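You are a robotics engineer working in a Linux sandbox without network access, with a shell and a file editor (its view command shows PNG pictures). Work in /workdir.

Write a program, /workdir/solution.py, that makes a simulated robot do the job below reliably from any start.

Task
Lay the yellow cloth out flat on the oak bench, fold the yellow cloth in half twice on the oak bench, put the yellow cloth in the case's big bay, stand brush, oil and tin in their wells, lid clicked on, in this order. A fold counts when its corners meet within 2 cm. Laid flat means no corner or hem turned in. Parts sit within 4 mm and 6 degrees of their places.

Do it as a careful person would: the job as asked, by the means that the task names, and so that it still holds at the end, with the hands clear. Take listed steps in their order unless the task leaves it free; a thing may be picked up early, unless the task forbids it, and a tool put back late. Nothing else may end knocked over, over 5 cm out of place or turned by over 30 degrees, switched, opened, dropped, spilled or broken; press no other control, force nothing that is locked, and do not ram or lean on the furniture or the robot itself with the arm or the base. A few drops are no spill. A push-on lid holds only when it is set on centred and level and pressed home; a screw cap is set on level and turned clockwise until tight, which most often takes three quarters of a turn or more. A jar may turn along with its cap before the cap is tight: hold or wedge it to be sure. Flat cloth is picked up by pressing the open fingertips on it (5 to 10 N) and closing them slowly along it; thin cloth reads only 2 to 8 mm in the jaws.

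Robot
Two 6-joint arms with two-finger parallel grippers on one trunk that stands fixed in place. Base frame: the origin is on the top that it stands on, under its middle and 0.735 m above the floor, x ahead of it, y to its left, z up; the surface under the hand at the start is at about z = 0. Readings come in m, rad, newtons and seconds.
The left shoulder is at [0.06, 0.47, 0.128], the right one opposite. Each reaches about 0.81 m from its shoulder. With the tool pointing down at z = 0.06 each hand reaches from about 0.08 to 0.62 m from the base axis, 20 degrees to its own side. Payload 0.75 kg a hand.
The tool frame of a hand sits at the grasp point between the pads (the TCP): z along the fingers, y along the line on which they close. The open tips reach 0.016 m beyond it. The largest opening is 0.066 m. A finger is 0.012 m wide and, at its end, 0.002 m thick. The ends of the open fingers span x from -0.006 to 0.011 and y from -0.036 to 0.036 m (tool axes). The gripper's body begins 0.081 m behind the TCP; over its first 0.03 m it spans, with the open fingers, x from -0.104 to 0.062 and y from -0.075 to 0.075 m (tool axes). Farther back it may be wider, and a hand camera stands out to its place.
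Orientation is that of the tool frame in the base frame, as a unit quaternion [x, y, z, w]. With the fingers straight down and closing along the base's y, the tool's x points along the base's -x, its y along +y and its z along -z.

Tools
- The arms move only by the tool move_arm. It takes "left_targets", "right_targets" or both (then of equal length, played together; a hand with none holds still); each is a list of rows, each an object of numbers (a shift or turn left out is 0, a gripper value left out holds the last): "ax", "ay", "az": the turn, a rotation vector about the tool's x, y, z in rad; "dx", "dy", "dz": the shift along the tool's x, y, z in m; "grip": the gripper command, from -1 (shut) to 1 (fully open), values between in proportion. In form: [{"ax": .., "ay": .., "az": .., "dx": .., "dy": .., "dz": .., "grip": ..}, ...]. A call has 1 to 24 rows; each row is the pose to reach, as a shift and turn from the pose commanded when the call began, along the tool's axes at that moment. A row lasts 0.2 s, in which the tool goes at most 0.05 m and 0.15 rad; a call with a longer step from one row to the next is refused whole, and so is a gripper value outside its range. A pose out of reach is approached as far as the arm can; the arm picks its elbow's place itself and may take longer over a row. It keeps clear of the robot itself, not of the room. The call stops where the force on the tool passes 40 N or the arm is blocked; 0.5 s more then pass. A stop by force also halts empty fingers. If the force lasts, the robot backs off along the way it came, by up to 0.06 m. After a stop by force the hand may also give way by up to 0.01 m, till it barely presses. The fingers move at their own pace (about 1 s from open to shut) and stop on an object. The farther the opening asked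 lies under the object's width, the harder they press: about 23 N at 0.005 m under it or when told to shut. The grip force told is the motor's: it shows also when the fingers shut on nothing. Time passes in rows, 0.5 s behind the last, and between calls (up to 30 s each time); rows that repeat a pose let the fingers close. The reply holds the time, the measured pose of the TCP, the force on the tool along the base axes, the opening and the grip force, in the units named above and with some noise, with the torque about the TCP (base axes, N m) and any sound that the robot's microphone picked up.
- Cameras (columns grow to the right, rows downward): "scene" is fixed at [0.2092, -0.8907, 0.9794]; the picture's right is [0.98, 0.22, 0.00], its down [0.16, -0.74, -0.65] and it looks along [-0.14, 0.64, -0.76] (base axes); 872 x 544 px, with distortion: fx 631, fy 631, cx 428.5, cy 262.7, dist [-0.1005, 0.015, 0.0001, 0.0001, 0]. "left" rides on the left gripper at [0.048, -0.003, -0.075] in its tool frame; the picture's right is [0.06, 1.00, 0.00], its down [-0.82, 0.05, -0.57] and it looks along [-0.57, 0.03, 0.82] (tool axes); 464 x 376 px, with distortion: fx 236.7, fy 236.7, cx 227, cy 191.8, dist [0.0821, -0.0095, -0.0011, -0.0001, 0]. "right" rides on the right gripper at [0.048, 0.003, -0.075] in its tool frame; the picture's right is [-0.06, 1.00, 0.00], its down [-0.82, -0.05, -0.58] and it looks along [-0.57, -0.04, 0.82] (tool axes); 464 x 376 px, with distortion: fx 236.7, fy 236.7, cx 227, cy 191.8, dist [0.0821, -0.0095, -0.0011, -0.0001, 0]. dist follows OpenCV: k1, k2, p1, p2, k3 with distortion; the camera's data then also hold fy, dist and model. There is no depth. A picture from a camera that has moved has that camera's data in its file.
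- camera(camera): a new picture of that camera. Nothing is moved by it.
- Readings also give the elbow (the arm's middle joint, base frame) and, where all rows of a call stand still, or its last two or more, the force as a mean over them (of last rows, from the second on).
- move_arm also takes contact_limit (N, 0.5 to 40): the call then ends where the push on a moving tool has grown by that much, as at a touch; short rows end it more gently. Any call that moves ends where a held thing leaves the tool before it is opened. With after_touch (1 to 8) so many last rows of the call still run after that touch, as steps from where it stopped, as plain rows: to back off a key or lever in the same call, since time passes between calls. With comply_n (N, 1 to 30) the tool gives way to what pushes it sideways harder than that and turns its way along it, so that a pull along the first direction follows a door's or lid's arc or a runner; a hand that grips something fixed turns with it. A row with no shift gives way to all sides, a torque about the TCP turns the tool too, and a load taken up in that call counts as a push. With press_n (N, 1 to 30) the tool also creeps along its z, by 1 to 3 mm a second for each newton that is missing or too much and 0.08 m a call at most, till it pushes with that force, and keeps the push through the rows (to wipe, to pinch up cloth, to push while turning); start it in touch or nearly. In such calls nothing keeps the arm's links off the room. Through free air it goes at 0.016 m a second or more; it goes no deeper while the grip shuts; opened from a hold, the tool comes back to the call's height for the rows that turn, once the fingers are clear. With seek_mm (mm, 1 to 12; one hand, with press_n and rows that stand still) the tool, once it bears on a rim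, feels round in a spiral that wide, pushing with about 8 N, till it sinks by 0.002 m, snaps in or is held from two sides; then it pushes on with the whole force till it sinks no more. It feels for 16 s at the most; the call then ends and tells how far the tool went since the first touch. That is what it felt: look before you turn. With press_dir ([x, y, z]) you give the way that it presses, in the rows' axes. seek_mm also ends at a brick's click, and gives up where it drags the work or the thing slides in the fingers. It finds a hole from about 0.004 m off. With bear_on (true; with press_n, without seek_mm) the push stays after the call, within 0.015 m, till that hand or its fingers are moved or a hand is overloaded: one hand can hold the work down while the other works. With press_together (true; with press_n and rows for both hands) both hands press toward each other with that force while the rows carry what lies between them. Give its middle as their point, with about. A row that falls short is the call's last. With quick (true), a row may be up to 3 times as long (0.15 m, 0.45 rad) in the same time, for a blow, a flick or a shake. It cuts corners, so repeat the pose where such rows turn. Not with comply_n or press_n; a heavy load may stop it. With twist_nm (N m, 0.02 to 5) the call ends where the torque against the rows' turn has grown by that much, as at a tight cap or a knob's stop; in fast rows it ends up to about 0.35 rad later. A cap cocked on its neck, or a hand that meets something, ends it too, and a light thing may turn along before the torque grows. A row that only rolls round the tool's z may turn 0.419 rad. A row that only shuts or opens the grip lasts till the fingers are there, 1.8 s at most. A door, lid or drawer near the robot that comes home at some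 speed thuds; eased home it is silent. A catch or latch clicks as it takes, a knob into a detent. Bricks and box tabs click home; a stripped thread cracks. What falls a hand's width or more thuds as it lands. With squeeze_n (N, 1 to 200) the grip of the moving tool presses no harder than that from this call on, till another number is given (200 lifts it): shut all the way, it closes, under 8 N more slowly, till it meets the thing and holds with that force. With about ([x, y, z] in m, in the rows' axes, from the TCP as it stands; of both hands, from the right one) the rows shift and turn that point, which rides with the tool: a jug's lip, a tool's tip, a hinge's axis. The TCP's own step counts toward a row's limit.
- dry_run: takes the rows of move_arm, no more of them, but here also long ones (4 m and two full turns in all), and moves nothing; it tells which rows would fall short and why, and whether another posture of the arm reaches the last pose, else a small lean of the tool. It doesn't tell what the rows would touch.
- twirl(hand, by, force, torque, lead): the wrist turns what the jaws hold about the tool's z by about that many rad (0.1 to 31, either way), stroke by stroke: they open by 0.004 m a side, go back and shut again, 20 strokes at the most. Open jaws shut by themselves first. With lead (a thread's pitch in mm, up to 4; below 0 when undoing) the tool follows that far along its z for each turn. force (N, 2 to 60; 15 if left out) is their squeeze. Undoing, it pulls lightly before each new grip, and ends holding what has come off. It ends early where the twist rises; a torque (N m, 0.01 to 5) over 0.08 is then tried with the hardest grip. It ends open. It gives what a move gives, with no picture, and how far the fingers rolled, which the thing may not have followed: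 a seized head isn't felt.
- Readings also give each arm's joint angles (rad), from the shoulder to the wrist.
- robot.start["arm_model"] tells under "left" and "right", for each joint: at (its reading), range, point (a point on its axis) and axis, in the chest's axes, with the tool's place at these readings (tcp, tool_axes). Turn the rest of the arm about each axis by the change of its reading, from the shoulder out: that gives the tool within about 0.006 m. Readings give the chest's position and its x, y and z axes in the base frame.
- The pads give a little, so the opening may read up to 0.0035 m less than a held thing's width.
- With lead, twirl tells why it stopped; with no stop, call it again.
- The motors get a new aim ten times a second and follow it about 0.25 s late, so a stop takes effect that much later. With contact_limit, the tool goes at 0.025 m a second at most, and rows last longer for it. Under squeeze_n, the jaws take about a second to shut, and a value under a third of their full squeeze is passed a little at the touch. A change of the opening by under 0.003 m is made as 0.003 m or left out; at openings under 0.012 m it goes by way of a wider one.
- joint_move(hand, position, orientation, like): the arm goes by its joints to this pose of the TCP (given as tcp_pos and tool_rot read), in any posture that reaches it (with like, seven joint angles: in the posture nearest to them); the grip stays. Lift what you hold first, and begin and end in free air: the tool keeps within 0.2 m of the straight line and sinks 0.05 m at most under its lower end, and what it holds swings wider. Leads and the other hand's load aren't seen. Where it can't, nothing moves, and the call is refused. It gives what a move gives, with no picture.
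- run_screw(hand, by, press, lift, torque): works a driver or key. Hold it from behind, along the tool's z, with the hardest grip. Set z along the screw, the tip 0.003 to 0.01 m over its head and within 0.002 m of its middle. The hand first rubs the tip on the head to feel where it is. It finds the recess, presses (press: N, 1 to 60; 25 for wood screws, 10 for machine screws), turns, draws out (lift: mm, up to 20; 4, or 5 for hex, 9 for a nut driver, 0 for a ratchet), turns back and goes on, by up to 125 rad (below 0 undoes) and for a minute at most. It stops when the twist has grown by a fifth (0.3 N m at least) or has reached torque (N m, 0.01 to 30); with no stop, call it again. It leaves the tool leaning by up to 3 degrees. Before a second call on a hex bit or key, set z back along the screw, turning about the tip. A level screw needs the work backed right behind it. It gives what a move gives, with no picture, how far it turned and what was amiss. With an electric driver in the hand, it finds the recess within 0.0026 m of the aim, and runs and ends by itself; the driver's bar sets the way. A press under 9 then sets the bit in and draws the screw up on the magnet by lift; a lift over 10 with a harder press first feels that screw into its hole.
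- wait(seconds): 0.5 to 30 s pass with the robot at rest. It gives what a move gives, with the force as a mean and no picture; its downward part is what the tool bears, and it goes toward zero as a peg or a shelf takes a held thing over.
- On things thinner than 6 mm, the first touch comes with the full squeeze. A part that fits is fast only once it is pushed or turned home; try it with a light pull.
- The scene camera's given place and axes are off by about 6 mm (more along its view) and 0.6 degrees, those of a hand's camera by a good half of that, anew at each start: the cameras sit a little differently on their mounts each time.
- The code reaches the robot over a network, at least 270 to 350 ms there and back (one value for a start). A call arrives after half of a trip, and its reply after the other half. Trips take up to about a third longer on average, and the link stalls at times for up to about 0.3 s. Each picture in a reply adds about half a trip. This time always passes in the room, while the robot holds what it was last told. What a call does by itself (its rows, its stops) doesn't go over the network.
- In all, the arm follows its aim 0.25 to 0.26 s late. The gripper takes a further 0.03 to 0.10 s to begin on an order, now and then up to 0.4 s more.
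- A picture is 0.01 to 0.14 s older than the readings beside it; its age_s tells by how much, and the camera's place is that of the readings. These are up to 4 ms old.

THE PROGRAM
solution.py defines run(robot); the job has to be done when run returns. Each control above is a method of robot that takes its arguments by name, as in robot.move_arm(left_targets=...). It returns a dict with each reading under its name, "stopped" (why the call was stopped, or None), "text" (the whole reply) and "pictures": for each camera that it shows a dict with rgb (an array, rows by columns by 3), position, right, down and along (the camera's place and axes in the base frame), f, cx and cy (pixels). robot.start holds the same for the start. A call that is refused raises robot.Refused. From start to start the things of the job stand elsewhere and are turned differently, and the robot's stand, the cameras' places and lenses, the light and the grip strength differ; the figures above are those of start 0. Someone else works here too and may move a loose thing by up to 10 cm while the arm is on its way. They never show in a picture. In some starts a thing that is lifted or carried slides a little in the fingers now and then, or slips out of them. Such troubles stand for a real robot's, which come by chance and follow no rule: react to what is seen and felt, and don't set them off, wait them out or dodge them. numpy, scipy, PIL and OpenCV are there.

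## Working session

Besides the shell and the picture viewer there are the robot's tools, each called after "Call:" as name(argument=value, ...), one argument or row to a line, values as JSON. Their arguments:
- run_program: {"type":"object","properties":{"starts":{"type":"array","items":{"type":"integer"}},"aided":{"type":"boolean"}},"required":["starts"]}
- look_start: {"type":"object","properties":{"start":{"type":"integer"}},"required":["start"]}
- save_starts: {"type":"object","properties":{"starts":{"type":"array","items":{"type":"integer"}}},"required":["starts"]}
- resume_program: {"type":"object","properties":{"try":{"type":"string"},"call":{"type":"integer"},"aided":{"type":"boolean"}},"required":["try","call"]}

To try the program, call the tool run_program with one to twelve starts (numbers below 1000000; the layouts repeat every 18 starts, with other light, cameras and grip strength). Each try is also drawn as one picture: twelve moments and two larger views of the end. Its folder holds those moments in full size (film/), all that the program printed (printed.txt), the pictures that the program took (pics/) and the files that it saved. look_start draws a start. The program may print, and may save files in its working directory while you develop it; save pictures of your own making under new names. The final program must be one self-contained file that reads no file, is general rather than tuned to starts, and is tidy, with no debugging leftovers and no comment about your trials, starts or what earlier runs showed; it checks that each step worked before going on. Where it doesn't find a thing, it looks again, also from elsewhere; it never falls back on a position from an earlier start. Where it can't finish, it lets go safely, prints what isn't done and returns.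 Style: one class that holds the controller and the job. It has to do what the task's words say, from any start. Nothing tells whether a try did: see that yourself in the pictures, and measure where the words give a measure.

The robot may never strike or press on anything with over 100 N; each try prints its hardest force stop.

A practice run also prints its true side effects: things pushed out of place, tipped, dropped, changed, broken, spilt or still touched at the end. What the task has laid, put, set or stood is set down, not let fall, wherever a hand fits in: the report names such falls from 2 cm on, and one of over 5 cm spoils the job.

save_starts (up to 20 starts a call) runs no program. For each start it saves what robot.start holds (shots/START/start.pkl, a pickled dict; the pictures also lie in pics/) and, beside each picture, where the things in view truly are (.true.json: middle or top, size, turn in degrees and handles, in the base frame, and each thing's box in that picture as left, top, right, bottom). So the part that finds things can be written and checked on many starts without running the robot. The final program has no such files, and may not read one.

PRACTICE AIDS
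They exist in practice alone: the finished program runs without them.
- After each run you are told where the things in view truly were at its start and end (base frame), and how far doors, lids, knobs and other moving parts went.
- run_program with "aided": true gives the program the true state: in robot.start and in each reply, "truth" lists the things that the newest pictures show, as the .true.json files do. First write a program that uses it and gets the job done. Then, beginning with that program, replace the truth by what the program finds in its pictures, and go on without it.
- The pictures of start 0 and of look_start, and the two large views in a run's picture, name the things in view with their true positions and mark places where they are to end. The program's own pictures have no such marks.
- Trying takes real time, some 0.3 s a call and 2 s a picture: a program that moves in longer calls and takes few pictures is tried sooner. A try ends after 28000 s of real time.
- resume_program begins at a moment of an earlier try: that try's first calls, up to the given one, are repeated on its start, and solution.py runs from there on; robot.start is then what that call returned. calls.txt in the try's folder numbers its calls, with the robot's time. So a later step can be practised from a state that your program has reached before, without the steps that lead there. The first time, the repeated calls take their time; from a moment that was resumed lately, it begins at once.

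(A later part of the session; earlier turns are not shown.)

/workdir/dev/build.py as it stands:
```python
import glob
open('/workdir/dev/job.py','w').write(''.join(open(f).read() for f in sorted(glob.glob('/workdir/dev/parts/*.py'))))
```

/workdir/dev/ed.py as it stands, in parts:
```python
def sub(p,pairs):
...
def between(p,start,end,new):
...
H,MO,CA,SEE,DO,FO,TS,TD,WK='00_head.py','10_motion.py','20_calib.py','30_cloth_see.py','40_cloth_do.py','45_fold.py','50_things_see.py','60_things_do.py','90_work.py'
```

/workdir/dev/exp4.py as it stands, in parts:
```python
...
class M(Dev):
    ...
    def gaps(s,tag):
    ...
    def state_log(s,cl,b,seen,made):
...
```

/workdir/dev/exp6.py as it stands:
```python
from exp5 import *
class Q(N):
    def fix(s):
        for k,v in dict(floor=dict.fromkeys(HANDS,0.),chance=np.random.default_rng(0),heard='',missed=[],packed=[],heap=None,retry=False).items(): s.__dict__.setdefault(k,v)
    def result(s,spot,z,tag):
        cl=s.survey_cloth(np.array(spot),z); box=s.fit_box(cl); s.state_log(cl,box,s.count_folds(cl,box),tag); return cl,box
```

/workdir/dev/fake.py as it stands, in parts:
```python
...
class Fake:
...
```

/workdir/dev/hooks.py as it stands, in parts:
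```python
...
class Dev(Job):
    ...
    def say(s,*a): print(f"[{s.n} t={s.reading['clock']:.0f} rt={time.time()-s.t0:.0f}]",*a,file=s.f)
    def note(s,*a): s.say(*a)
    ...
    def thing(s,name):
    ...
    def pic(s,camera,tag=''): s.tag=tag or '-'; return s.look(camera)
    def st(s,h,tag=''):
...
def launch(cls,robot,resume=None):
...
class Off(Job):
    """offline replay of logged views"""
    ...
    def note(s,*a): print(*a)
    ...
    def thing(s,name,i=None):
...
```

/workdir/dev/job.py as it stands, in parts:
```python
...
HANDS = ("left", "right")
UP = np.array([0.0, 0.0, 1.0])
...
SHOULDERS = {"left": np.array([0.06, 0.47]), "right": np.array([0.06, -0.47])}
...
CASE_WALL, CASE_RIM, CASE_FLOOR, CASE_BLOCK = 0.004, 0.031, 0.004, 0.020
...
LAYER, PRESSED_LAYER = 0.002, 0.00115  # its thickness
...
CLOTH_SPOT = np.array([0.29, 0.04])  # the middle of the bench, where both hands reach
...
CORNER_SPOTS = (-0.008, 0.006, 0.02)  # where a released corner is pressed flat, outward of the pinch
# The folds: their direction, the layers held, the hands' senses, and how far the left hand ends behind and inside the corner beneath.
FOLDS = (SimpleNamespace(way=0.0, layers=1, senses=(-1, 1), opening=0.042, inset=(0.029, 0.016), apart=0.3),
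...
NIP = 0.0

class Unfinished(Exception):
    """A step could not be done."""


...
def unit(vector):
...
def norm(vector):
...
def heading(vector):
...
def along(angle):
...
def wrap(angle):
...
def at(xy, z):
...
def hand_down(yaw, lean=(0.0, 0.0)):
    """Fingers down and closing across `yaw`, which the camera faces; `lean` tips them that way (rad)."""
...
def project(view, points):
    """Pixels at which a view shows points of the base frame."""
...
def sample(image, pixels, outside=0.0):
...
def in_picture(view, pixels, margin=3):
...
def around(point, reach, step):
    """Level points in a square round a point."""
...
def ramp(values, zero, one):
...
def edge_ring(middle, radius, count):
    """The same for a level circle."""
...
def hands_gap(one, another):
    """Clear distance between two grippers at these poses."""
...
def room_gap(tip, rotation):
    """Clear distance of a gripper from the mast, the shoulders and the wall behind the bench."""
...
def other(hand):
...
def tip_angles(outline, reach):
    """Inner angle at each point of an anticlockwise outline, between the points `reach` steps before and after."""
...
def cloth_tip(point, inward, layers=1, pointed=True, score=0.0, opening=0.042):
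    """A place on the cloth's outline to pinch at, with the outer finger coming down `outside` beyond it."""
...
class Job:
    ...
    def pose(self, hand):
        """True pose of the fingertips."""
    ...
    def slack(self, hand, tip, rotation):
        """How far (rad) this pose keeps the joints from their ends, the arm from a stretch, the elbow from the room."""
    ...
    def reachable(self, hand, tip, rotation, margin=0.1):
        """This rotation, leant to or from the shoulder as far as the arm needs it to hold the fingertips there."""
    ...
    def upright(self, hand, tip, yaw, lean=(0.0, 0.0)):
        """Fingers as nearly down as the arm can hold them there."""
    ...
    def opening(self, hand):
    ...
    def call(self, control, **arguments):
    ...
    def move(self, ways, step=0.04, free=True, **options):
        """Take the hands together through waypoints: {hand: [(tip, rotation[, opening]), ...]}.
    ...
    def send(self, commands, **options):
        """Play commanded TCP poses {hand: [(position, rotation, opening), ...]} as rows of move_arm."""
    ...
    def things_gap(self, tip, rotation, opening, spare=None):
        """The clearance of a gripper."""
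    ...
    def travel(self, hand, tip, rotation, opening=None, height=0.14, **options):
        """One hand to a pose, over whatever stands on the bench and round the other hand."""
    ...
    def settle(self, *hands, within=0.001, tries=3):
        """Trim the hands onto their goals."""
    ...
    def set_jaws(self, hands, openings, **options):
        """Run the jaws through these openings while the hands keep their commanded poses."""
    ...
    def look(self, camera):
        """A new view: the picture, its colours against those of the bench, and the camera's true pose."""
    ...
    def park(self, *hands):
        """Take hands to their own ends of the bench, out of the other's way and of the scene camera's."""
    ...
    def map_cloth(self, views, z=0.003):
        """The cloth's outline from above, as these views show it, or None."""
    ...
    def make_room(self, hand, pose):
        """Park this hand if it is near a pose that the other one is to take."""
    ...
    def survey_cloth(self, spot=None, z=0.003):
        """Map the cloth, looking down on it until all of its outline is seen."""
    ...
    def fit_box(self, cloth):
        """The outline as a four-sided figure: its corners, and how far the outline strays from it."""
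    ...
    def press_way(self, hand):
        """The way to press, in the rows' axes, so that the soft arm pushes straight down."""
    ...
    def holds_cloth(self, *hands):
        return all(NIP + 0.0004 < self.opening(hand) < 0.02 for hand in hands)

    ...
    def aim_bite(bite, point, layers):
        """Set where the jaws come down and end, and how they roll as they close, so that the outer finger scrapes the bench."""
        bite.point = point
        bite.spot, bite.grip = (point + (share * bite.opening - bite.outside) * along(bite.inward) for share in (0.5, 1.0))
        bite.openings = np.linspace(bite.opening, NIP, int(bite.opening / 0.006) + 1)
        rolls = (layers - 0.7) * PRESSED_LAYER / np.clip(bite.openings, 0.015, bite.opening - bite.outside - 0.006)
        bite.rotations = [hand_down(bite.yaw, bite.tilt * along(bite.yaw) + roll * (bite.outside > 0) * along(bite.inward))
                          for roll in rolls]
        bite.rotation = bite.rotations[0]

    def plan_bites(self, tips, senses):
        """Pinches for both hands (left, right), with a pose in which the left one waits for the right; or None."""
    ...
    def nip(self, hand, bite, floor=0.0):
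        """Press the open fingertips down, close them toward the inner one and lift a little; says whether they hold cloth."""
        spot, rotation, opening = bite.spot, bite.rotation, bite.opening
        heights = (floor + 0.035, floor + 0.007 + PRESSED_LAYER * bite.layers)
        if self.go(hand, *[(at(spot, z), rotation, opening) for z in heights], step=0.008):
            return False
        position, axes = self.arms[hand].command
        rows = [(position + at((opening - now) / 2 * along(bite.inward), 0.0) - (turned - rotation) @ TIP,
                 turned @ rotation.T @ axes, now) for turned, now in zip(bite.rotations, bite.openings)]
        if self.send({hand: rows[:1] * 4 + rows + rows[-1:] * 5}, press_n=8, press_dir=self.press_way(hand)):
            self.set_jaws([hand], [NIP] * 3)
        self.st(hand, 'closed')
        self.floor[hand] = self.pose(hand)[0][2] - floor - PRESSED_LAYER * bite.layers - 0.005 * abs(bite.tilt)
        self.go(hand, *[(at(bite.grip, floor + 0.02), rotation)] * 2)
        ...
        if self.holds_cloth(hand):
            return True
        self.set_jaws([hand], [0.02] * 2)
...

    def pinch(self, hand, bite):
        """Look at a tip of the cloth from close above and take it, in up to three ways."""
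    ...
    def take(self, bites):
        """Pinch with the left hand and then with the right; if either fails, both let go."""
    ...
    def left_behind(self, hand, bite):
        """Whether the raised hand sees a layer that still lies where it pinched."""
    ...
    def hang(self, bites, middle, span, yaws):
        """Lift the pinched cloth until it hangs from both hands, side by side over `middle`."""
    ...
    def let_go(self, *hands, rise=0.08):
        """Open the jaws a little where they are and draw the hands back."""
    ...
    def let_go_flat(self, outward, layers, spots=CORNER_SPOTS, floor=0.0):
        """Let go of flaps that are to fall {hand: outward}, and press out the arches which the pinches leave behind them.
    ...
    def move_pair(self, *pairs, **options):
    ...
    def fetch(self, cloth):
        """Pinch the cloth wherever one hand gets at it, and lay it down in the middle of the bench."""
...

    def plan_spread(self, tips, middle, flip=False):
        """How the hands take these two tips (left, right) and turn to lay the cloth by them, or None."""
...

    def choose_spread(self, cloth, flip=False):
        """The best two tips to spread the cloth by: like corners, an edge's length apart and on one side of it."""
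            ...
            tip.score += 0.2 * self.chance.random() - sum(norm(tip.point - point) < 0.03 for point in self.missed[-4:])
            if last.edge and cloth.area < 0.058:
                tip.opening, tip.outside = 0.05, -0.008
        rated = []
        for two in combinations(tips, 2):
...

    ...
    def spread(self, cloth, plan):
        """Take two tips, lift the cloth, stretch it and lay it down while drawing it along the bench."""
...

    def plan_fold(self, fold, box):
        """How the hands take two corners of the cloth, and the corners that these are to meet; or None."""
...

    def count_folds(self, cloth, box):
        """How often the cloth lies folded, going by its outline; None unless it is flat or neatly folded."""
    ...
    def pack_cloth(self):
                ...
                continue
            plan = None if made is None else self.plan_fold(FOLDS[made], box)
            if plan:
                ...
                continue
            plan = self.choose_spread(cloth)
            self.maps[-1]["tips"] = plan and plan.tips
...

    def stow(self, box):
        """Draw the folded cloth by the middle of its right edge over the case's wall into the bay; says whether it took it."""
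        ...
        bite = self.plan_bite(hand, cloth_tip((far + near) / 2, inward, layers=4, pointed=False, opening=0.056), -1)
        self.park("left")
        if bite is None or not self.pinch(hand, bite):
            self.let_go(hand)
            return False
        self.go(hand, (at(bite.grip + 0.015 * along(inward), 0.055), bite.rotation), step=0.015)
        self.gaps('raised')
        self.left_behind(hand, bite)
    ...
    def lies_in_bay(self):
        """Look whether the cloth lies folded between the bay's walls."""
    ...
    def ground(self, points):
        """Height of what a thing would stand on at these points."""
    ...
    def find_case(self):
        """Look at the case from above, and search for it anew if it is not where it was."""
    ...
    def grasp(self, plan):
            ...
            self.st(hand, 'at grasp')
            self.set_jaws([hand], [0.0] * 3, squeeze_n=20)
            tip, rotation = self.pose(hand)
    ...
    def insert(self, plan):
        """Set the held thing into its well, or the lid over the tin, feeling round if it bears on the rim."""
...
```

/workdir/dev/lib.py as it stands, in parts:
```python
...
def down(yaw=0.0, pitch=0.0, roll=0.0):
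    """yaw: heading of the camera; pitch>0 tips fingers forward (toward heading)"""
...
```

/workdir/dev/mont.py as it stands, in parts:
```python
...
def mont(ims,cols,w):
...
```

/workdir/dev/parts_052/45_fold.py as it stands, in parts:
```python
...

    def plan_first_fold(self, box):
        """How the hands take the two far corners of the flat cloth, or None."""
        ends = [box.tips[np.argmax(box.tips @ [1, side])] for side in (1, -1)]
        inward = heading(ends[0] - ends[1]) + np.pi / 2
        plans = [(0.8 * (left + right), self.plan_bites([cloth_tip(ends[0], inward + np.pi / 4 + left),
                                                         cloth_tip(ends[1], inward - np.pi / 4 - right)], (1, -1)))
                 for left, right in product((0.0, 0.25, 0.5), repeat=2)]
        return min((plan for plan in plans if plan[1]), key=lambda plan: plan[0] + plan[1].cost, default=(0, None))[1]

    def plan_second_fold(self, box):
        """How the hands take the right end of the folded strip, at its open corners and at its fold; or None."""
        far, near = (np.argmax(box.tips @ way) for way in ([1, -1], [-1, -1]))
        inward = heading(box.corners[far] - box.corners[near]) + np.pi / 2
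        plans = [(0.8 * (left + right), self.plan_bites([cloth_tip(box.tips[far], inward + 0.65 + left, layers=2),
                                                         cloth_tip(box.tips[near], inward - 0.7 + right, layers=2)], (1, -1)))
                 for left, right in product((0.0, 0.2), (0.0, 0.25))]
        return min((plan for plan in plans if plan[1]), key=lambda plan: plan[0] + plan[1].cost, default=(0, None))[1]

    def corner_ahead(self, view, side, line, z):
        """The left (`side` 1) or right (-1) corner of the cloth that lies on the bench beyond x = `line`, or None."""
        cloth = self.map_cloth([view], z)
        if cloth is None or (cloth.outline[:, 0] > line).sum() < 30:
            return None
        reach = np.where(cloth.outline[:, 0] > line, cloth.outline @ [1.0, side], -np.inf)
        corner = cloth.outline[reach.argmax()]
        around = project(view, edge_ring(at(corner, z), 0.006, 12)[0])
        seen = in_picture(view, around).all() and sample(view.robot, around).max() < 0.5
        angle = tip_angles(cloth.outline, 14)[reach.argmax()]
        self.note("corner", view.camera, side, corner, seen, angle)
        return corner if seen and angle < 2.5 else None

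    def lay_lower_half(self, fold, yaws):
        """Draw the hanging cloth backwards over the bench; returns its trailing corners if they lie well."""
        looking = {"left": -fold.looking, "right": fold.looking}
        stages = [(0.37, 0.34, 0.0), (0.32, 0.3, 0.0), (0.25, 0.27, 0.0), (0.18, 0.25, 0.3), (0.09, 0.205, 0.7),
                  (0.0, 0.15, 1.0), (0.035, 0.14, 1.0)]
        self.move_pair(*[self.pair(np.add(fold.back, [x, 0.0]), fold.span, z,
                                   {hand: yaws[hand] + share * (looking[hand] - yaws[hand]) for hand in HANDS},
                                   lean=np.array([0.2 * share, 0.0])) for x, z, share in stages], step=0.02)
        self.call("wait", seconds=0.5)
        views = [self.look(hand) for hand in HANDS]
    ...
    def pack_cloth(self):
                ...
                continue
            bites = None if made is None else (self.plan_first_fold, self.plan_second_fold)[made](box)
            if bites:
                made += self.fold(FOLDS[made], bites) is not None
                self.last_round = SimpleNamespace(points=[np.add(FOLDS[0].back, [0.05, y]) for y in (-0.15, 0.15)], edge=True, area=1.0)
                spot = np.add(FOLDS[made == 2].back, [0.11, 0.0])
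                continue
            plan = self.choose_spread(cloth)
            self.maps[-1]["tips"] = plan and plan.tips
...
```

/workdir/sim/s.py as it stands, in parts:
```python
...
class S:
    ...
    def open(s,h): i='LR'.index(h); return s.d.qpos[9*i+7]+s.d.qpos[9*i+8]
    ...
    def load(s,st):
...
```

```bash
cd /workdir/dev; cat tagpics.py; cat > near.py <<'E'
from hooks import *
from mont import mont
# near.py RUN start:corner:lo:hi,... cols w [maxdist]: zoomed views of a true corner from every close hand picture
ims=[]; md=float(sys.argv[5]) if len(sys.argv)>5 else .22
for k in sys.argv[2].split(','):
    k,c,lo,hi=map(int,k.split(':')); o=Off(f'{sys.argv[1]}_start{k}')
    for i,e in enumerate(o.L):
        if not lo<=e['n']<=hi or e['camera']=='scene': continue
        t=o.thing('cloth',i)
        if not t: continue
        p=np.array(t['own_corners'][c]); v=SimpleNamespace(**e); u=project(v,p); d=norm(p-v.pos)
        if d>md or not (10<u[0]<454 and 10<u[1]<366) or (p-v.pos)@v.rot[:,2]<0: continue
        im=cv2.imdecode(e['png'],1)[...,::-1]; r=int(.05*236/((p-v.pos)@v.rot[:,2])); M=np.array([[200/r,0,200-u[0]*200/r],[0,200/r,200-u[1]*200/r]])
        im=cv2.warpAffine(im,M,(400,400),flags=cv2.INTER_CUBIC); cv2.circle(im,(200,200),5,(255,0,0),1)
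        ims.append((im,f'{k} c{c} @{e["n"]} {e["tag"][:9]} z{int(p[2]*1e3)}'))
print(len(ims)); cv2.imwrite('/workdir/tmp/a.png',mont(ims,int(sys.argv[3]),int(sys.argv[4])))
E
python3 near.py 073 0:1:40:400,9:1:10:400 6 260 .24
```

```text
from hooks import *
from mont import mont
# tagpics.py RUN starts tags cols w [lo hi] : pictures with true corners marked
ims=[]
for k in sys.argv[2].split(','):
    k,*rng=k.split(':'); lo,hi=map(int,rng) if rng else (0,9999)
    o=Off(f'{sys.argv[1]}_start{k}')
    for i,e in enumerate(o.L):
        if e['tag'] in sys.argv[3].split(',') and lo<=e['n']<=hi and (e['camera']!='scene' or len(sys.argv)>6):
            v=o.view(i); im=cv2.convertScaleAbs(v.rgb[...,::-1].copy(),alpha=1.25)
            for c,p in enumerate(o.thing('cloth',i)['own_corners']):
                u=project(v,np.array(p))
                if in_picture(v,u,0): cv2.circle(im,tuple(map(int,u)),3,(255,0,0),1); cv2.putText(im,f'{c}',(int(u[0])+4,int(u[1])-4),0,.4,(255,0,0))
            ims.append((im,f"{k}@{e['n']} {e['camera'][0]} {e['tag']}"))
cv2.imwrite('/workdir/tmp/a.png',mont(ims,int(sys.argv[4]),int(sys.argv[5])))
11
```

View /workdir/tmp/a.png

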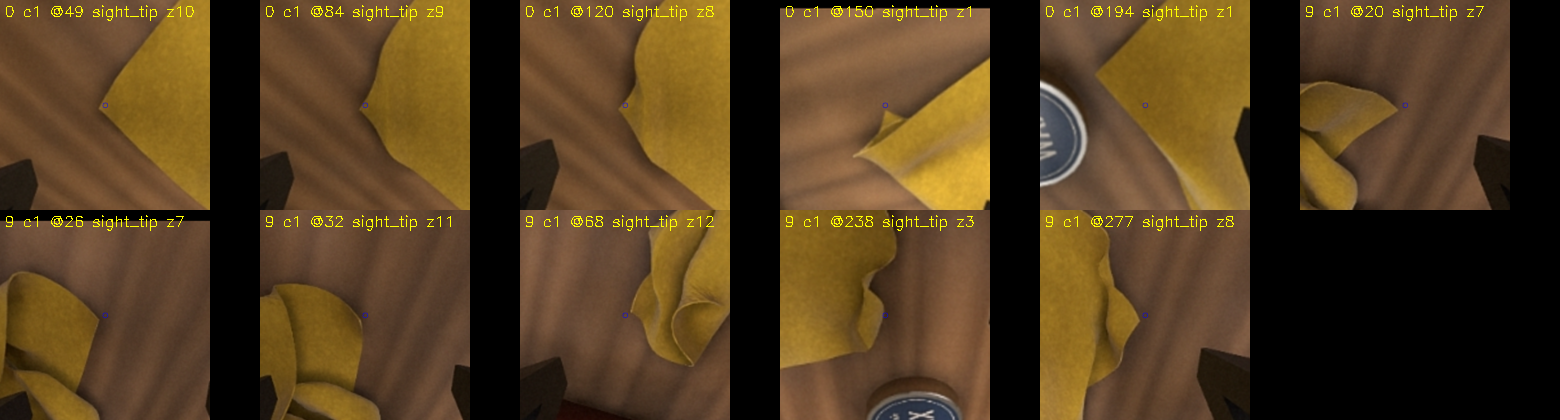

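```bash
cd /workdir/dev; grep -n "def let_go_flat" -A28 parts_052/40_cloth_do.py; cat ../runs/071_start13/solution.py; cat tq.py; cat ed.py; sed -n 1,40p exp.py
```

```text
153:    def let_go_flat(self, layers, forward, spots):
154-        """Let go of an edge that lies toward `forward`, and press out the arches which the pinches leave in it.
155-
156-        `spots` are where the shut fingertips press, forward and outward of where they held it.
157-        """
158-        grips = {hand: self.pose(hand) for hand in HANDS}
159-        across = unit(grips["left"][0] - grips["right"][0])[:2]
160-
161-        def visit(stops, **options):
162-            self.move({hand: [(at(tip[:2] + ahead * forward + side * out * across, self.floor[hand] + z), rotation, opening)
163-                              for ahead, out, z, opening in stops]
164-                       for (hand, (tip, rotation)), side in zip(grips.items(), (1, -1))}, **options)
165-
166-        stack = LAYER * layers
167-        visit([(0.0, 0.0, stack + 0.005, 0.016)] * 2 + [(0.012, 0.0, stack + 0.012, 0.016), (0.024, 0.0, stack + 0.03, 0.016),
168-                                                      (0.02, 0.0, 0.055, 0.016)], step=0.008)
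169-        self.C("released")
170-        visit([(*spots[0], 0.055, 0.0)] * 2)
171-        for spot in spots:
172-            visit([(*spot, z, 0.0) for z in (stack + 0.018, stack + 0.006, stack / 2 - 0.004, stack / 2 - 0.004, stack + 0.018)],
173-                  step=0.008, free=False)
174-            self.C("ironed")
175-        visit([(*spots[-1], 0.09, 0.02)])
176-
177-    def pair(self, middle, span, z, yaws, angle=np.pi / 2, lean=(0.0, 0.0)):
178-        """Poses of both hands, `span` apart with the left one toward `angle`, leaning apart as far as needed."""
179-        best = (-np.inf, None)
180-        for apart, both in product(np.arange(0.0, 0.75, 0.07), (0.0, 0.1, 0.2)):
181-            poses = {}
import sys; sys.path.insert(0,'/workdir/dev')
from exp6 import *
class Exp(Q):
    def work(s):
        s.fix(); s.heap=None; cl,box=s.old('040_start13',87); s.C('start')
        p=s.plan_fold(FOLDS[0],box)
        if not p or not s.fold(FOLDS[0],p): return
        cl,box=s.result((.26,.05),.005,1)
        p=s.plan_fold(FOLDS[1],box)
        if not p or not s.fold(FOLDS[1],p): return
        cl,box=s.result((.26,-.03),.008,2)
        s.stow(box); s.lies_in_bay()
def run(robot): launch(Exp,robot,'/workdir/runs/040_start13/ck_87.pkl')
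import sys; sys.path.insert(0,'/workdir/dev'); sys.path.insert(0,'/workdir')
from fake import *
import solution
os.chdir('/workdir/tmp')
E=solution.Exp
E.calibrate_on=lambda s,h,L:[s.aim(h,*x) for x in L]
E.cal=E.calibrate
E.ck=lambda s,t="":0
E.sight_tip=lambda s,h,b:b.point
import re
F=Fake(int(sys.argv[1]) if len(sys.argv)>1 else 13); m=re.search(r"'(/workdir/runs/.*pkl)'",open('/workdir/solution.py').read())
if m:
    r=pickle.load(open(m[1],'rb'))['reading']; F.r.update({k:v for k,v in r.items() if k not in('text','stopped','pictures')}); F.start.update(F.r)
solution.run(F)
L=open('log.txt').read().split('\n'); print('\n'.join(l[:200] for l in L if 'tight' in l or 'Error' in l or 'File' in l or 'PLAN' in l)); print(L[-2])
def sub(p,pairs):
    p='/workdir/dev/parts/'+p; s=open(p).read()
    for a,b in pairs:
        assert s.count(a)==1,(p,a,s.count(a))
        s=s.replace(a,b)
    open(p,'w').write(s)
def between(p,start,end,new):
    p='/workdir/dev/parts/'+p; s=open(p).read(); i=s.index(start); j=s.index(end,i) if end else len(s)
    open(p,'w').write(s[:i]+new+s[j:])
H,MO,CA,SEE,DO,FO,TS,TD,WK='00_head.py','10_motion.py','20_calib.py','30_cloth_see.py','40_cloth_do.py','45_fold.py','50_things_see.py','60_things_do.py','90_work.py'
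from hooks import *
class Base(Dev):
    def C(s,tag=''):
        t=s.thing('cloth'); s.say('CLOTH',tag,(np.array(t['own_corners'])*1000).round().astype(int).tolist(),t['lies_open'],t['top_z']); return np.array(t['own_corners'])[:,:2]
    def T(s): return np.array(s.thing('cloth')['own_corners'])
    def pdir(s,h):
        out=unit(s.pose(h)[0][:2]-s.arms[h].shoulder[:2]); return (s.arms[h].command[1].T@unit(at(-0.3*out,-1))).tolist()
    def pinch(s,h,xy,R,opening=0.055,press=8):
        s.travel(h,at(xy,0.025),R,opening,height=0.05)
        r=s.go(h,(at(xy,0.008),R),step=0.006)
        s.set_jaws([h],[opening]*5+list(np.linspace(opening,0,int(opening/0.007)+1))[1:]+[0],press_n=press,press_dir=s.pdir(h)); s.st(h,'closed')
        s.go(h,(at(xy,0.016),R),(at(xy,0.016),R))
        return s.opening(h)>0.0005
```

```bash
cd /workdir/dev; cp -r parts parts_073; python3 - <<'E'
from ed import *
between(H,"# The folds: their direction","class Unfinished",'''# The first fold: where the hands turn back, how far apart they are, and how far behind and inside the corners beneath they end.
TURNING_POINT, FOLD_SPAN, FIRST_INSET = np.array([0.145, 0.035]), 0.278, (0.023, 0.009)
# Hand positions (x from the turning point, z, share of the turn to look) that lay the lower half down.
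LOWER_HALF = ((0.37, 0.34, 0.0), (0.32, 0.3, 0.0), (0.25, 0.27, 0.0), (0.18, 0.25, 0.3), (0.09, 0.205, 0.7),
              (0.0, 0.15, 1.0), (0.035, 0.14, 1.0))
# The second fold: how far the carried corners are from their goal, how high, the share of the jaws' turn, their lean and splay.
SECOND_INSET = (0.032, 0.022)
FOLD_ARC = ((0.139, 0.12, 0.5, 0.2, 0.55), (0.139, 0.12, 0.6, -0.45, 0.55), (0.094, 0.11, 0.9, -0.35, 0.4),
            (0.062, 0.09, 1.0, -0.15, 0.15), (0.034, 0.062, 1.0, 0.0, 0.0), (0.006, 0.036, 1.0, 0.0, 0.0),
            (0.0, 0.017, 1.0, 0.0, 0.0))


''')
sub(DO,[("all(NIP + 0.0004 <","all(0.0004 <"),("np.linspace(bite.opening, NIP,","np.linspace(bite.opening, 0.0,"),("[NIP] * 3","[0.0] * 3")])
between(FO,"    def plan_fold(","    def count_folds",'''    def plan_first_fold(self, box):
        """How the hands take the two far corners of the flat cloth, or None."""
        ends = [box.tips[np.argmax(box.tips @ [1, side])] for side in (1, -1)]
        inward = heading(ends[0] - ends[1]) + np.pi / 2
        plans = [(0.8 * (left + right), self.plan_bites([cloth_tip(ends[0], inward + np.pi / 4 + left),
                                                         cloth_tip(ends[1], inward - np.pi / 4 - right)], (1, -1)))
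                 for left, right in product((0.0, 0.25, 0.5), repeat=2)]
        return min((plan for plan in plans if plan[1]), key=lambda plan: plan[0] + plan[1].cost, default=(0, None))[1]

    def corner_ahead(self, view, side):
        """The left (`side` 1) or right (-1) corner of the half that has been laid on the bench, or None."""
        cloth = self.map_cloth([view], LAYER)
        if cloth is None or (cloth.outline[:, 0] > TURNING_POINT[0] + 0.1).sum() < 30:
            return None
        k = np.where(cloth.outline[:, 0] > TURNING_POINT[0] + 0.1, cloth.outline @ [1.0, side], -np.inf).argmax()
        ring = project(view, edge_ring(at(cloth.outline[k], LAYER), 0.006, 12)[0])
        seen = in_picture(view, ring).all() and sample(view.robot, ring).max() < 0.5
        self.note("corner", view.camera, side, cloth.outline[k], seen, tip_angles(cloth.outline, 14)[k].round(2))
        return cloth.outline[k] if seen and tip_angles(cloth.outline, 14)[k] < 2.5 else None

    def lay_lower_half(self, yaws):
        """Draw the hanging cloth backwards over the bench; returns its trailing corners if they lie well."""
        looking = {"left": -1.35, "right": 1.35}
        self.move_pair(*[self.pair(TURNING_POINT + [x, 0.0], FOLD_SPAN, z,
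                                   {hand: yaws[hand] + share * (looking[hand] - yaws[hand]) for hand in HANDS},
                                   lean=np.array([0.2 * share, 0.0])) for x, z, share in LOWER_HALF], step=0.02)
        self.call("wait", seconds=0.5)
        views = [self.look(hand) for hand in HANDS]
        self.gaps('half')
        sighted = [[self.corner_ahead(view, side) for view in views[::side]] for side in (1, -1)]
        for left, right in product(*sighted):
            if left is not None and right is not None and abs(norm(left - right) - 0.305) < 0.025:
                return np.array([left, right])
        return None

    def first_fold(self, bites):
        """Hang the cloth from an edge, lay its lower half down backwards and its upper half forwards onto it.

        Says whether the corners were put on those beneath.
        """
        if not self.take(bites):
            return False
        self.C("taken")
        swing = wrap(np.pi / 2 - heading(bites.left.grip - bites.right.grip))
        yaws = {"left": bites.left.yaw + swing, "right": bites.right.yaw + swing}
        self.hang(bites, TURNING_POINT + [0.3, 0.0], FOLD_SPAN, yaws)
        for tries_left in (2, 1, 0):
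            corners = self.lay_lower_half(yaws)
            if corners is not None or not tries_left or not self.holds_cloth(*HANDS):
                break
            self.move_pair(*[self.pair(TURNING_POINT + [x, 0.0], FOLD_SPAN, z, yaws) for x, z in ((0.12, 0.28), (0.25, 0.35))])
        if corners is None or not self.holds_cloth(*HANDS):
            self.move_pair(self.pair(TURNING_POINT, FOLD_SPAN, 0.012, yaws), step=0.02)
            self.let_go(*HANDS)
            return False
        angle = heading(corners[0] - corners[1])
        forward, left = along(angle - np.pi / 2), along(angle)
        start = TURNING_POINT + [0.035, 0.0]
        target = corners.mean(0) - FIRST_INSET[0] * forward + FIRST_INSET[1] * 0 * left
        turned = {hand: yaw + angle - np.pi / 2 for hand, yaw in yaws.items()}
        self.move_pair(*[self.pair(start + share * (target - start), FOLD_SPAN, z, turned,
                                   np.pi / 2 + min(1, 2 * share) * (angle - np.pi / 2))
                         for share, z in ((0.35, 0.125), (0.6, 0.1), (0.82, 0.06), (0.96, 0.03))], step=0.02)
        self.move_pair(self.pair(target, FOLD_SPAN, 0.012, turned, angle), step=0.01)
        self.gaps('down'); self.st('left'); self.st('right')
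        held = self.holds_cloth(*HANDS)
        self.let_go_flat({"left": unit(forward + left), "right": unit(forward - left)}, 2)
        self.gaps('folded')
        return held

    def plan_second_fold(self, box):
        """How the hands take the left end of the strip, at its open corners and at its fold; or None."""
        taken, goals = ([np.argmax(box.corners @ [side, end]) for side in (1, -1)] for end in (1, -1))
        forward = heading(box.corners[goals].mean(0) - box.corners[taken].mean(0))
        if norm(box.corners[goals[0]] - box.corners[taken[0]]) < 0.28:
            return None
        plans = [(0.8 * (abs(left) + 0.3 * abs(right)),
                  self.plan_bites([cloth_tip(box.tips[taken[0]], forward - np.pi / 4 + left, 2, opening=0.05),
                                   cloth_tip(box.tips[taken[1]], forward + np.pi / 4 + right, 2)], (1, sense)))
                 for left, right, sense in product((0.0, 0.2), (0.0, 0.15, 0.3, 0.45), (1, -1))]
        bites = min((plan for plan in plans if plan[1]), key=lambda plan: plan[0] + plan[1].cost, default=(0, None))[1]
        if bites:
            bites.goal, bites.forward = box.corners[goals[0]], forward
            self.note("PLAN", [(round(b.yaw, 2), b.tilt, round(b.inward - forward, 2)) for b in (bites.left, bites.right)])
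        return bites

    def shift_between(self, before, after, corner):
        """How far a corner of the cloth has moved from one view to the next."""
        spots, shifts = around(at(corner, 2 * LAYER), 0.03, 0.003), around(np.zeros(3), 0.025, 0.001)
        first, last = (ramp(sample(view.yellowness - view.redness, project(view, points)), 0.15, 0.55)
                       for view, points in ((before, spots), (after, spots + shifts[:, None])))
        misfits = ((last - first) ** 2).mean(1)
        self.note("shift", shifts[misfits.argmin(), :2], misfits.min().round(4), first.mean().round(2))
        return shifts[misfits.argmin(), :2] * (misfits.min() < 0.03 and first.mean() > 0.1)

    def second_fold(self, bites):
        """Carry the strip's left end over to its right end and lay it down there; says whether it was held all the way.

        The end turns over on the way, so the jaws turn to let it trail from their other side.
        """
        if not self.take(bites):
            return False
        self.C("taken")
        before = self.look("scene")
        forward, across = along(bites.forward), along(bites.forward + np.pi / 2)
        start, span = (bites.left.grip + bites.right.grip) / 2, norm(bites.left.grip - bites.right.grip) + 0.013

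        def carry(middle, z, share, lean=0.0, splay=0.0):
            yaws = {hand: bite.yaw - share * (wrap(bite.inward - bites.forward) + side * np.pi / 4)
                    for hand, bite, side in zip(HANDS, (bites.left, bites.right), (-1, 1))}
            self.move_pair(self.pair(middle, span, z, yaws, heading(across), lean * forward, splay), step=0.013)
            self.C(f"carry {self.pose('left')[0].round(3)} {self.pose('right')[0].round(3)} {self.opening('left')}")

        carry(start + 0.02 * forward, 0.035, 0.0)
        carry(start + 0.06 * forward, 0.075, 0.2)
        self.left_behind("left", bites.left)
        end = bites.goal - SECOND_INSET[0] * forward - (SECOND_INSET[1] + span / 2) * across
        for short, *stop in FOLD_ARC[:4]:
            carry(end - short * forward, *stop)
        end = end + self.shift_between(before, self.look("scene"), bites.goal)
        for short, *stop in FOLD_ARC[4:]:
            carry(end - short * forward, *stop)
        self.settle(*HANDS, within=0.0015, tries=2)
        self.gaps('down'); self.st('left'); self.st('right'); self.pic('left', 'down')
        held = self.holds_cloth(*HANDS)
        self.unroll({"right": unit(forward - across), "left": unit(forward + across)})
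        self.gaps('folded')
        return held

    def unroll(self, outward):
        """Let go of turned-over corners {hand: outward}, which curl back, and stroke them flat one after the other."""
        grips = {hand: self.pose(hand) for hand in outward}

        def stop(hand, out, z, opening, lean=0.0):
            tip, rotation = grips[hand]
            tip = at(tip[:2] + out * outward[hand], z + self.floor[hand] + lean * opening / 2)
            leant = hand_down(heading(-rotation[:, 0]), lean * outward[hand]) if lean else rotation
            return tip, self.reachable(hand, tip, leant), opening

        self.move({hand: [stop(hand, *entry) for entry in ((0.002, 0.02, 0.012), (0.006, 0.026, 0.03), (0.008, 0.032, 0.05),
                                                           (0.008, 0.032, 0.05), (0.0, 0.05, 0.05), (0.0, 0.08, 0.044))]
                   for hand in outward}, step=0.008)
        self.C("opened"); self.pic('left', 'opened'); self.pic('right', 'opened')
        for hand in list(outward)[::-1]:
            self.park(other(hand))
            self.travel(hand, *stop(hand, -0.004, 0.05, 0.044, 0.35), height=0.06)
            self.go(hand, *[stop(hand, out, z, 0.044, 0.35) for out, z in ((-0.004, 0.014), (0.02, 0.013), (0.046, 0.012), (0.046, 0.05))],
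                    step=0.006)
            self.C("released"); self.pic(hand, 'swept')
            self.go(hand, *[stop(hand, 0.006, 0.055, 0.0)] * 2)
            for out in (0.006, 0.02, 0.032):
                self.go(hand, *[stop(hand, out, z, 0.0) for z in (0.026, 0.014, 0.002, 0.002, 0.026)], step=0.008, free=False)
                self.C("ironed")
            self.go(hand, stop(hand, 0.02, 0.07, 0.02)); self.pic(hand, 'ironed')

''')
between(FO,"            plan = None if made is None else self.plan_fold","            plan = self.choose_spread",'''            bites = None if made is None else (self.plan_first_fold, self.plan_second_fold)[made](box)
            if bites:
                made += (self.first_fold, self.second_fold)[made](bites)
                self.last_round = SimpleNamespace(points=[], edge=False, area=0.0)
                spot = np.array([0.25, 0.04 if made < 2 else -0.04])
                continue
''')
E
python3 build.py; cat > /tmp/r3.py <<'E'
import sys; sys.path.insert(0,'/workdir/dev'); sys.path.insert(0,'/workdir')
from fake import *
from exp6 import *
os.chdir('/workdir/tmp')
F=Fake(13); ck='/workdir/runs/040_start13/ck_87.pkl'
r=pickle.load(open(ck,'rb'))['reading']; F.r.update({k:v for k,v in r.items() if k not in('text','stopped','pictures')}); F.start.update(F.r)
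s=Q(F,ck); s.fix(); s.heap=None; s.sight_tip=lambda h,b:b.point; s.holds_cloth=lambda *h:True
op=s.pair
def pair(*a,**k):
    P=op(*a,**k); s.say('PAIR',[mm(P[h][0]) for h in HANDS],[P[h][1][:2,2].round(2).tolist() for h in HANDS],mm([hands_gap(*P.values())]+[room_gap(*p) for p in P.values()]),[round(float(s.slack(h,*P[h])),2) for h in HANDS]); return P
s.pair=pair
og=s.go
def go(h,*pts,**k):
    g=min(min(s.things_gap(p[0]+.01*UP,p[1],p[2] if len(p)>2 and p[2] is not None else 0.),room_gap(*p[:2]),hands_gap(p[:2],s.pose(other(h)))) for p in pts)
    if g<.008: s.say('tight go',h,round(g,3),sys._getframe(1).f_code.co_name)
    return og(h,*pts,**k)
s.go=go
for C in ([[.175,-.122],[.33,-.122],[.33,.193],[.175,.193]],[[.2,-.1],[.35,-.104],[.342,.22],[.2,.217]],[[.16,-.135],[.315,-.125],[.305,.18],[.15,.18]]):
  C=np.array(C); box=SimpleNamespace(corners=C,tips=C)
  t=time.time(); p=s.plan_second_fold(box); print(time.time()-t)
  if p: s.second_fold(p)
print(''.join(l[20:190] for l in open('log.txt') if 'PLAN' in l or 'tight' in l or 'PAIR' in l))
E
python3 /tmp/r3.py
```

```text
0.1361398696899414
0.09664297103881836
0.12413311004638672
 [(-0.79, 0.0, -0.79), (0.79, 0.6, 0.79)]
 [[308, 148, 35], [191, 148, 35]] [[-0.21, 0.0], [0.26, 0.24]] [39, 183, 72] [0.75, 0.2]
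 [[308, 108, 75], [191, 108, 75]] [[-0.28, 0.0], [0.3, 0.09]] [27, 160, 59] [0.73, 0.21]
R [[308, 49, 120], [191, 49, 120]] [[-0.53, -0.19], [0.53, -0.19]] [78, 130, 23] [0.49, 0.18]
R [[308, 49, 120], [191, 49, 120]] [[-0.47, 0.06], [0.34, 0.43]] [55, 134, 30] [0.16, 0.59]
R [[308, 4, 110], [191, 4, 110]] [[-0.23, 0.01], [0.4, 0.33]] [57, 171, 30] [0.18, 0.63]
R [[308, -28, 90], [191, -28, 90]] [[-0.12, -0.03], [0.21, 0.15]] [28, 193, 63] [0.13, 0.75]
R [[308, -56, 62], [191, -56, 62]] [[-0.15, -0.13], [0.21, 0.0]] [29, 190, 61] [0.14, 0.74]
R [[308, -84, 36], [191, -84, 36]] [[-0.11, -0.22], [0.21, 0.0]] [28, 194, 73] [0.18, 0.72]
R [[308, -90, 17], [191, -90, 17]] [[-0.11, -0.22], [0.21, 0.0]] [28, 194, 76] [0.16, 0.71]
N [(-0.77, 0.0, -0.79), (4.24, -0.6, 1.09)]
ht go left 0.006 nip
R [[321, 178, 35], [222, 176, 35]] [[-0.27, -0.0], [0.05, 0.73]] [31, 163, 102] [0.71, 0.14]
R [[322, 138, 75], [222, 136, 75]] [[-0.33, -0.0], [0.02, 0.28]] [26, 141, 80] [0.69, 0.19]
R [[326, 67, 120], [227, 65, 120]] [[-0.53, -0.19], [0.55, -0.1]] [78, 112, 24] [0.48, 0.21]
R [[326, 67, 120], [227, 65, 120]] [[-0.42, 0.13], [0.42, 0.42]] [66, 121, 16] [0.12, 0.59]
R [[326, 22, 110], [227, 20, 110]] [[-0.24, 0.05], [0.4, 0.34]] [52, 152, 29] [0.11, 0.64]
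R [[327, -10, 90], [228, -12, 90]] [[-0.18, -0.03], [0.27, 0.15]] [25, 167, 53] [0.11, 0.85]
R [[327, -38, 62], [228, -40, 62]] [[-0.21, -0.13], [0.28, 0.0]] [26, 164, 52] [0.12, 0.81]
R [[328, -66, 36], [228, -68, 36]] [[-0.17, -0.22], [0.28, 0.0]] [25, 168, 51] [0.16, 0.81]
R [[328, -72, 17], [228, -74, 17]] [[-0.17, -0.22], [0.28, 0.0]] [25, 168, 52] [0.14, 0.75]
N [(-0.75, 0.0, -0.79), (0.82, 0.5, 0.79)]
R [[285, 136, 35], [167, 133, 35]] [[-0.21, -0.01], [0.23, 0.15]] [35, 204, 59] [0.75, 0.17]
R [[286, 96, 75], [169, 93, 75]] [[-0.34, -0.01], [0.34, 0.01]] [41, 175, 36] [0.71, 0.22]
R [[287, 45, 120], [170, 41, 120]] [[-0.68, -0.2], [0.36, -0.18]] [71, 132, 29] [0.41, 0.2]
R [[287, 45, 120], [170, 41, 120]] [[-0.52, 0.07], [0.33, 0.44]] [58, 151, 18] [0.21, 0.58]
R [[289, 0, 110], [171, -4, 110]] [[-0.27, 0.03], [0.39, 0.35]] [59, 187, 22] [0.16, 0.61]
R [[290, -32, 90], [172, -36, 90]] [[-0.13, -0.04], [0.2, 0.15]] [30, 189, 51] [0.21, 0.75]
R [[291, -60, 62], [173, -64, 62]] [[-0.15, -0.14], [0.21, 0.01]] [30, 192, 49] [0.23, 0.73]
R [[292, -88, 36], [174, -92, 36]] [[-0.13, -0.19], [0.21, 0.01]] [30, 193, 64] [0.11, 0.71]
R [[292, -94, 17], [174, -98, 17]] [[-0.12, -0.23], [0.21, 0.01]] [30, 191, 68] [0.23, 0.7]
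ht go right 0.007 unroll
```

```bash
cd /workdir/dev; python3 - <<'E'
from ed import *
sub(H,[("# The first fold: where","""# The way of a fingertip that strokes a corner flat: along one hem, and in from it.
STROKE = ((-0.062, 0.022), (-0.03, 0.02), (-0.008, 0.007), (0.012, -0.003))
# The first fold: where""")])
sub(DO,[("    def plan_spread(self","""    def plan_stroke(self, box, k):
        \"\"\"How one hand pins a hem while a finger of the other strokes along it and out over corner `k`; or None.\"\"\"
        corner, plans = box.corners[k], []
        hand = "left" if corner[1] > CLOTH_SPOT[1] else "right"
        waist = heading(corner - SHOULDERS[hand])
        for step, sense, lean in product((1, -1), (1, -1), (0.35, 0.2, 0.1)):
            way, inward = unit(corner - box.corners[(k + step) % 4]), unit(box.corners[(k - step) % 4] - corner)
            spot, out = at(corner - 0.23 * way + 0.03 * inward, 0.0), unit(way - 0.4 * inward)
            pin = (spot, self.upright(other(hand), spot, heading(spot[:2] - SHOULDERS[other(hand)]), 0.2 * way))
            rotation = hand_down(waist + wrap(heading(out) + sense * np.pi / 2 - waist), lean * out)
            rotation = self.reachable(hand, at(corner, 0.06), rotation)
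            jaws = 0.016 * rotation[:, 1] * np.sign(rotation[:2, 1] @ out)
            path = [(at(corner + ahead * way + aside * inward, 0.0) + jaws, rotation) for ahead, aside in STROKE]
            gap = min(0.02, self.slack(other(hand), *pin) / 5, room_gap(*pin), 3 * self.things_gap(*pin, 0.0),
                      *(min(self.slack(hand, *pose) / 5, room_gap(*pose), hands_gap(pose, pin), 3 * self.things_gap(*pose, 0.032))
                        for pose in path))
            if gap > 0.01 and jaws[2] > 0.001:
                plans.append(SimpleNamespace(hand=hand, pin=pin, path=path, rating=gap + jaws[2] + 0.003 * self.chance.random()))
        return max(plans, key=lambda plan: plan.rating, default=None)

    def stroke(self, plan):
        \"\"\"Stroke a pleat, an arch or a flap that lies on top out of a corner.\"\"\"
        hand, holder = plan.hand, other(plan.hand)
        (spot, pinning), (start, rotation) = plan.pin, plan.path[0]
        self.make_room(hand, plan.pin)
        self.travel(holder, spot + 0.04 * UP, pinning, 0.0, height=0.08)
        self.go(holder, (spot + 0.008 * UP, pinning), step=0.008)
        self.set_jaws([holder], [0.0] * 6, press_n=12, press_dir=self.press_way(holder), bear_on=True)
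        self.travel(hand, start + 0.04 * UP, rotation, 0.032, height=0.08)
        self.pic(hand, 'before'); self.C('before')
        self.go(hand, (start + 0.009 * UP, rotation), step=0.008)
        tips = [plan.path[0][0]] * 3 + [tip for a, b in zip(plan.path, plan.path[1:]) for tip in np.linspace(a[0], b[0], 5)[1:]]
        position, axes = self.arms[hand].command
        self.send({hand: [(position + tip - start, axes, 0.032) for tip in tips]}, press_n=3, press_dir=self.press_way(hand))
        self.st(hand, f'stroked, wanted {plan.path[-1][0]}'); self.C('stroked')
        self.go(hand, *[(at(tip, z), rotation) for tip, z in ((self.pose(hand)[0], 0.03), (plan.path[1][0], 0.07))], step=0.015)
        self.pic(hand, 'after')
        self.go(holder, (spot + 0.07 * UP, pinning, 0.02), step=0.015)
        self.C('after')

    def plan_spread(self"""),
("""            if last.edge and cloth.area < 0.058:
                tip.opening, tip.outside = 0.05, -0.008
""","""            if doubled:
                tip.opening, tip.outside = 0.045, -0.022
                tip.score += 4 * (tip.point[0] - cloth.middle[0]) * (not last.points)
"""),
("def choose_spread(self, cloth, flip=False):","def choose_spread(self, cloth, doubled, flip=False):"),
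])
sub(FO,[("corners.mean(0) - FIRST_INSET[0] * forward + FIRST_INSET[1] * 0 * left","corners.mean(0) - FIRST_INSET * forward"),
("""        self.park("left")
        if bite is None or not self.pinch(hand, bite):
""","""        self.park("left")
        if bite is None:
            self.slide(hand, box.corners.mean(0) + 0.04 * along(inward), 0.035 * along(inward))
            return False
        if not self.pinch(hand, bite):
"""),
("    def stow(self","""    def slide(self, hand, spot, shift):
        \"\"\"Press the fingertips on the folded cloth and draw it over the bench.\"\"\"
        rotation = self.upright(hand, at(spot + shift, 0.05), heading(shift))
        self.travel(hand, at(spot, 0.05), rotation, 0.05, height=0.08)
        self.go(hand, (at(spot, 0.012), rotation), step=0.008)
        position, axes = self.arms[hand].command
        self.send({hand: [(position + at(share * shift, 0.0), axes, 0.05) for share in np.r_[0, 0, np.linspace(0, 1, 8), 1]]},
                  press_n=3, press_dir=self.press_way(hand))
        self.go(hand, (at(self.pose(hand)[0], 0.07), rotation), step=0.015)
        self.gaps('slid')

    def stow(self"""),
("self.choose_spread(cloth)","self.choose_spread(cloth, False)")])
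sub(H,[("FOLD_SPAN, FIRST_INSET = np.array([0.145, 0.035]), 0.278, (0.023, 0.009)","FOLD_SPAN, FIRST_INSET = np.array([0.145, 0.035]), 0.278, 0.023"),("how far behind and inside the corners beneath they end","how far behind the corners beneath they end")])
E
python3 build.py
cat > exp7.py <<'E'
from exp6 import *
class L(Q,P):
    tt=P.tt
    def lab(s,until=800):
        made,spot,ears,stows=None,None,0,0
        while True:
            cloth=s.survey_cloth(spot,0.003+LAYER*(made or 0)); box=s.fit_box(cloth); seen=s.count_folds(cloth,box); s.state_log(cloth,box,seen,made)
            was=made
            if made and seen!=made and box is not None and s.thing('cloth')['lies_open']<(0,.56,.36)[made]: s.say('FORCED'); seen=made
            made=seen if seen in (0,made) else None
            if made==2:
                s.find_case(); stows+=1
                if s.stow(box): s.lies_in_bay(); s.pic('scene'); return
                if s.reading['clock']>until+60 or stows>3: return
                continue
            if s.reading['clock']>until-(130 if made is None else 0): return
            nearly=cloth.area>.091 and box is not None and box.sides.min()>.285
            ears=ears+1 if nearly else 0
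            if nearly and (ears==1 or (made is None and ears in (2,4,5,7,8))):
                plans=[s.plan_stroke(box,k) for k in np.argsort(-box.blunt)[:2] if box.blunt[k]>.014]
                s.say('STROKES',[p and (p.hand,mm(p.path[0][0]),mm(p.path[-1][0])) for p in plans])
                if any(plans):
                    [s.stroke(p) for p in plans if p]; made,spot=None,CLOTH_SPOT; continue
            bites=None if made is None else (s.plan_first_fold,s.plan_second_fold)[made](box)
            if bites:
                made+=(s.first_fold,s.second_fold)[made](bites); s.last_round=SimpleNamespace(points=[],edge=False,area=0.0); ears=0
                spot=np.array([.25,.04 if made<2 else -.04]); continue
            if made is not None: s.say('NO FOLD PLAN')
            s.say('EARS',ears); plan=s.choose_spread(cloth,seen in (1,2) or (was and cloth.area<.058) or (s.last_round.edge and cloth.area<.058),ears==6); s.maps[-1]["tips"]=plan and plan.tips
            if plan is None or s.ground(np.c_[cloth.outline,0*cloth.outline[:,0]]).mean()>0.3*CASE_BLOCK: s.fetch(cloth)
            else: s.spread(cloth,plan)
            made,spot=None,CLOTH_SPOT
E
cat > ../solution.py <<'E'
import sys; sys.path.insert(0,'/workdir/dev')
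from exp7 import *
class Exp(L):
    def work(s):
        s.cal(); s.lab(620)
def run(robot): launch(Exp,robot)
E
sed -i 's/^E.corner_ahead=.*/E.corner_ahead=lambda s,v,side:np.array([.33,.035+side*.153])/' t11.py
sed -i 's/^steps=iter.*/steps=iter([(None,None,0),(None,FAR,3),(None,NEAR,2),(None,FAR,3),(None,FAR,0),(None,FAR,0),(None,NEAR,1),(None,NEAR,3),(None,NEAR,0),(None,None,0),(None,FAR,1),(None,FAR,2),(0,FAR,-1),(1,[[.33,.2],[.175,.2],[.175,-.11],[.33,-.11]],-1),(2,[[.33,.01],[.175,.01],[.175,-.14],[.33,-.14]],-1)]+[(2,[[.33,.045],[.175,.045],[.175,-.11],[.33,-.11]],-1)]*9)/' t11.py
python3 t11.py 13; grep "STROKES\|tight\|Error\|File\|PLAN\|slid\|END\|bay m" ../tmp/log.txt | cut -c1-170; grep -n "def spread" -B3 -A3 job.py | head -20; python3 - <<'E'
import json,glob
for k in range(18):
    try: d=json.load(open(glob.glob(f'/workdir/shots/{k}/pics/*scene.true.json')[0]))
    except Exception: continue
    d=d if isinstance(d,list) else d.get('things',d)
    print(k,[(t['name'][-5:],[round(x,2) for x in t['centre'][:2]]) for t in d if any(w in t['name'] for w in ('brush','bottle','wax tin','lid')) and -.2<t['centre'][1]<.3])
E
```

```text
[76 t=100 rt=7] STROKES [('right', [447, -106, 5], [521, -131, 5])]
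[100 t=100 rt=10] STROKES [('right', [177, -106, 3], [103, -131, 3])]
[100 t=100 rt=10] tight way left 0.002 [0.2179 0.036  0.2699] [ 0.36  -0.092  0.04 ] [ 0.3627  0.1715  0.0568 -0.0077] [-1.1381  0.7257  0.416  -0.1944  2.0547 -0.7904] [
[160 t=100 rt=17] STROKES [('left', [479, 142, 5], [504, 216, 5])]
[187 t=100 rt=20] STROKES [('left', [447, 174, 5], [521, 199, 5])]
[248 t=100 rt=26] STROKES [('right', [392, -106, 5], [466, -131, 5])]
[272 t=100 rt=29] STROKES [('left', [392, 174, 5], [466, 199, 5])]
[344 t=100 rt=37] STROKES [('left', [201, 143, 2], [176, 217, 2])]
[369 t=100 rt=40] STROKES [('right', [232, -106, 2], [158, -131, 2])]
[433 t=100 rt=47] STROKES []
[433 t=100 rt=47] PLAN [(-0.79, 0.0, -0.79), (0.79, 0.6, 0.79)]
[503 t=116 rt=50] CLOTH slid [[206, 69, 1], [161, -26, 1], [299, -38, 1], [265, 174, 2]] 0.3 0.061
[503 t=116 rt=50] GAPS slid [(0, 1, 105)]
[537 t=141 rt=53] END
1337-                return span - 1.8 * lag
1338-        return span
1339-
1340:    def spread(self, cloth, plan):
1341-        """Take two tips, lift the cloth, stretch it and lay it down while drawing it along the bench."""
1342-        if not self.take(plan.bites):
1343-            return
0 [('x tin', [0.32, 0.23]), ('n lid', [0.1, 0.18])]
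1 [('x tin', [0.01, 0.22]), ('ottle', [0.15, 0.14]), ('brush', [0.24, 0.23])]
2 [('ottle', [0.01, 0.29]), ('brush', [0.38, 0.24])]
3 [('x tin', [0.01, 0.24]), ('brush', [0.26, 0.25])]
4 [('brush', [0.12, 0.23]), ('n lid', [0.02, 0.26])]
5 [('x tin', [0.04, 0.14]), ('ottle', [0.09, 0.25]), ('brush', [0.12, 0.17])]
6 [('x tin', [0.09, 0.08]), ('n lid', [0.17, 0.21])]
7 [('n lid', [0.36, 0.24])]
8 [('x tin', [0.22, 0.21]), ('ottle', [0.12, 0.19])]
9 [('x tin', [0.38, 0.23]), ('brush', [0.12, 0.26]), ('n lid', [0.21, 0.19])]
10 [('ottle', [0.46, 0.23]), ('n lid', [0.13, 0.2])]
11 [('x tin', [0.25, 0.26]), ('ottle', [0.0, 0.18]), ('brush', [0.13, 0.1]), ('n lid', [0.45, 0.13])]
12 [('x tin', [0.01, 0.25]), ('brush', [0.36, 0.21])]
13 [('x tin', [-0.01, 0.26]), ('brush', [0.41, 0.26])]
14 []
15 [('x tin', [0.02, 0.21]), ('n lid', [0.41, 0.24])]
16 [('ottle', [0.21, 0.3]), ('brush', [0.24, 0.21]), ('n lid', [0.38, 0.29])]
17 [('brush', [0.41, 0.2]), ('n lid', [0.09, 0.21])]
```

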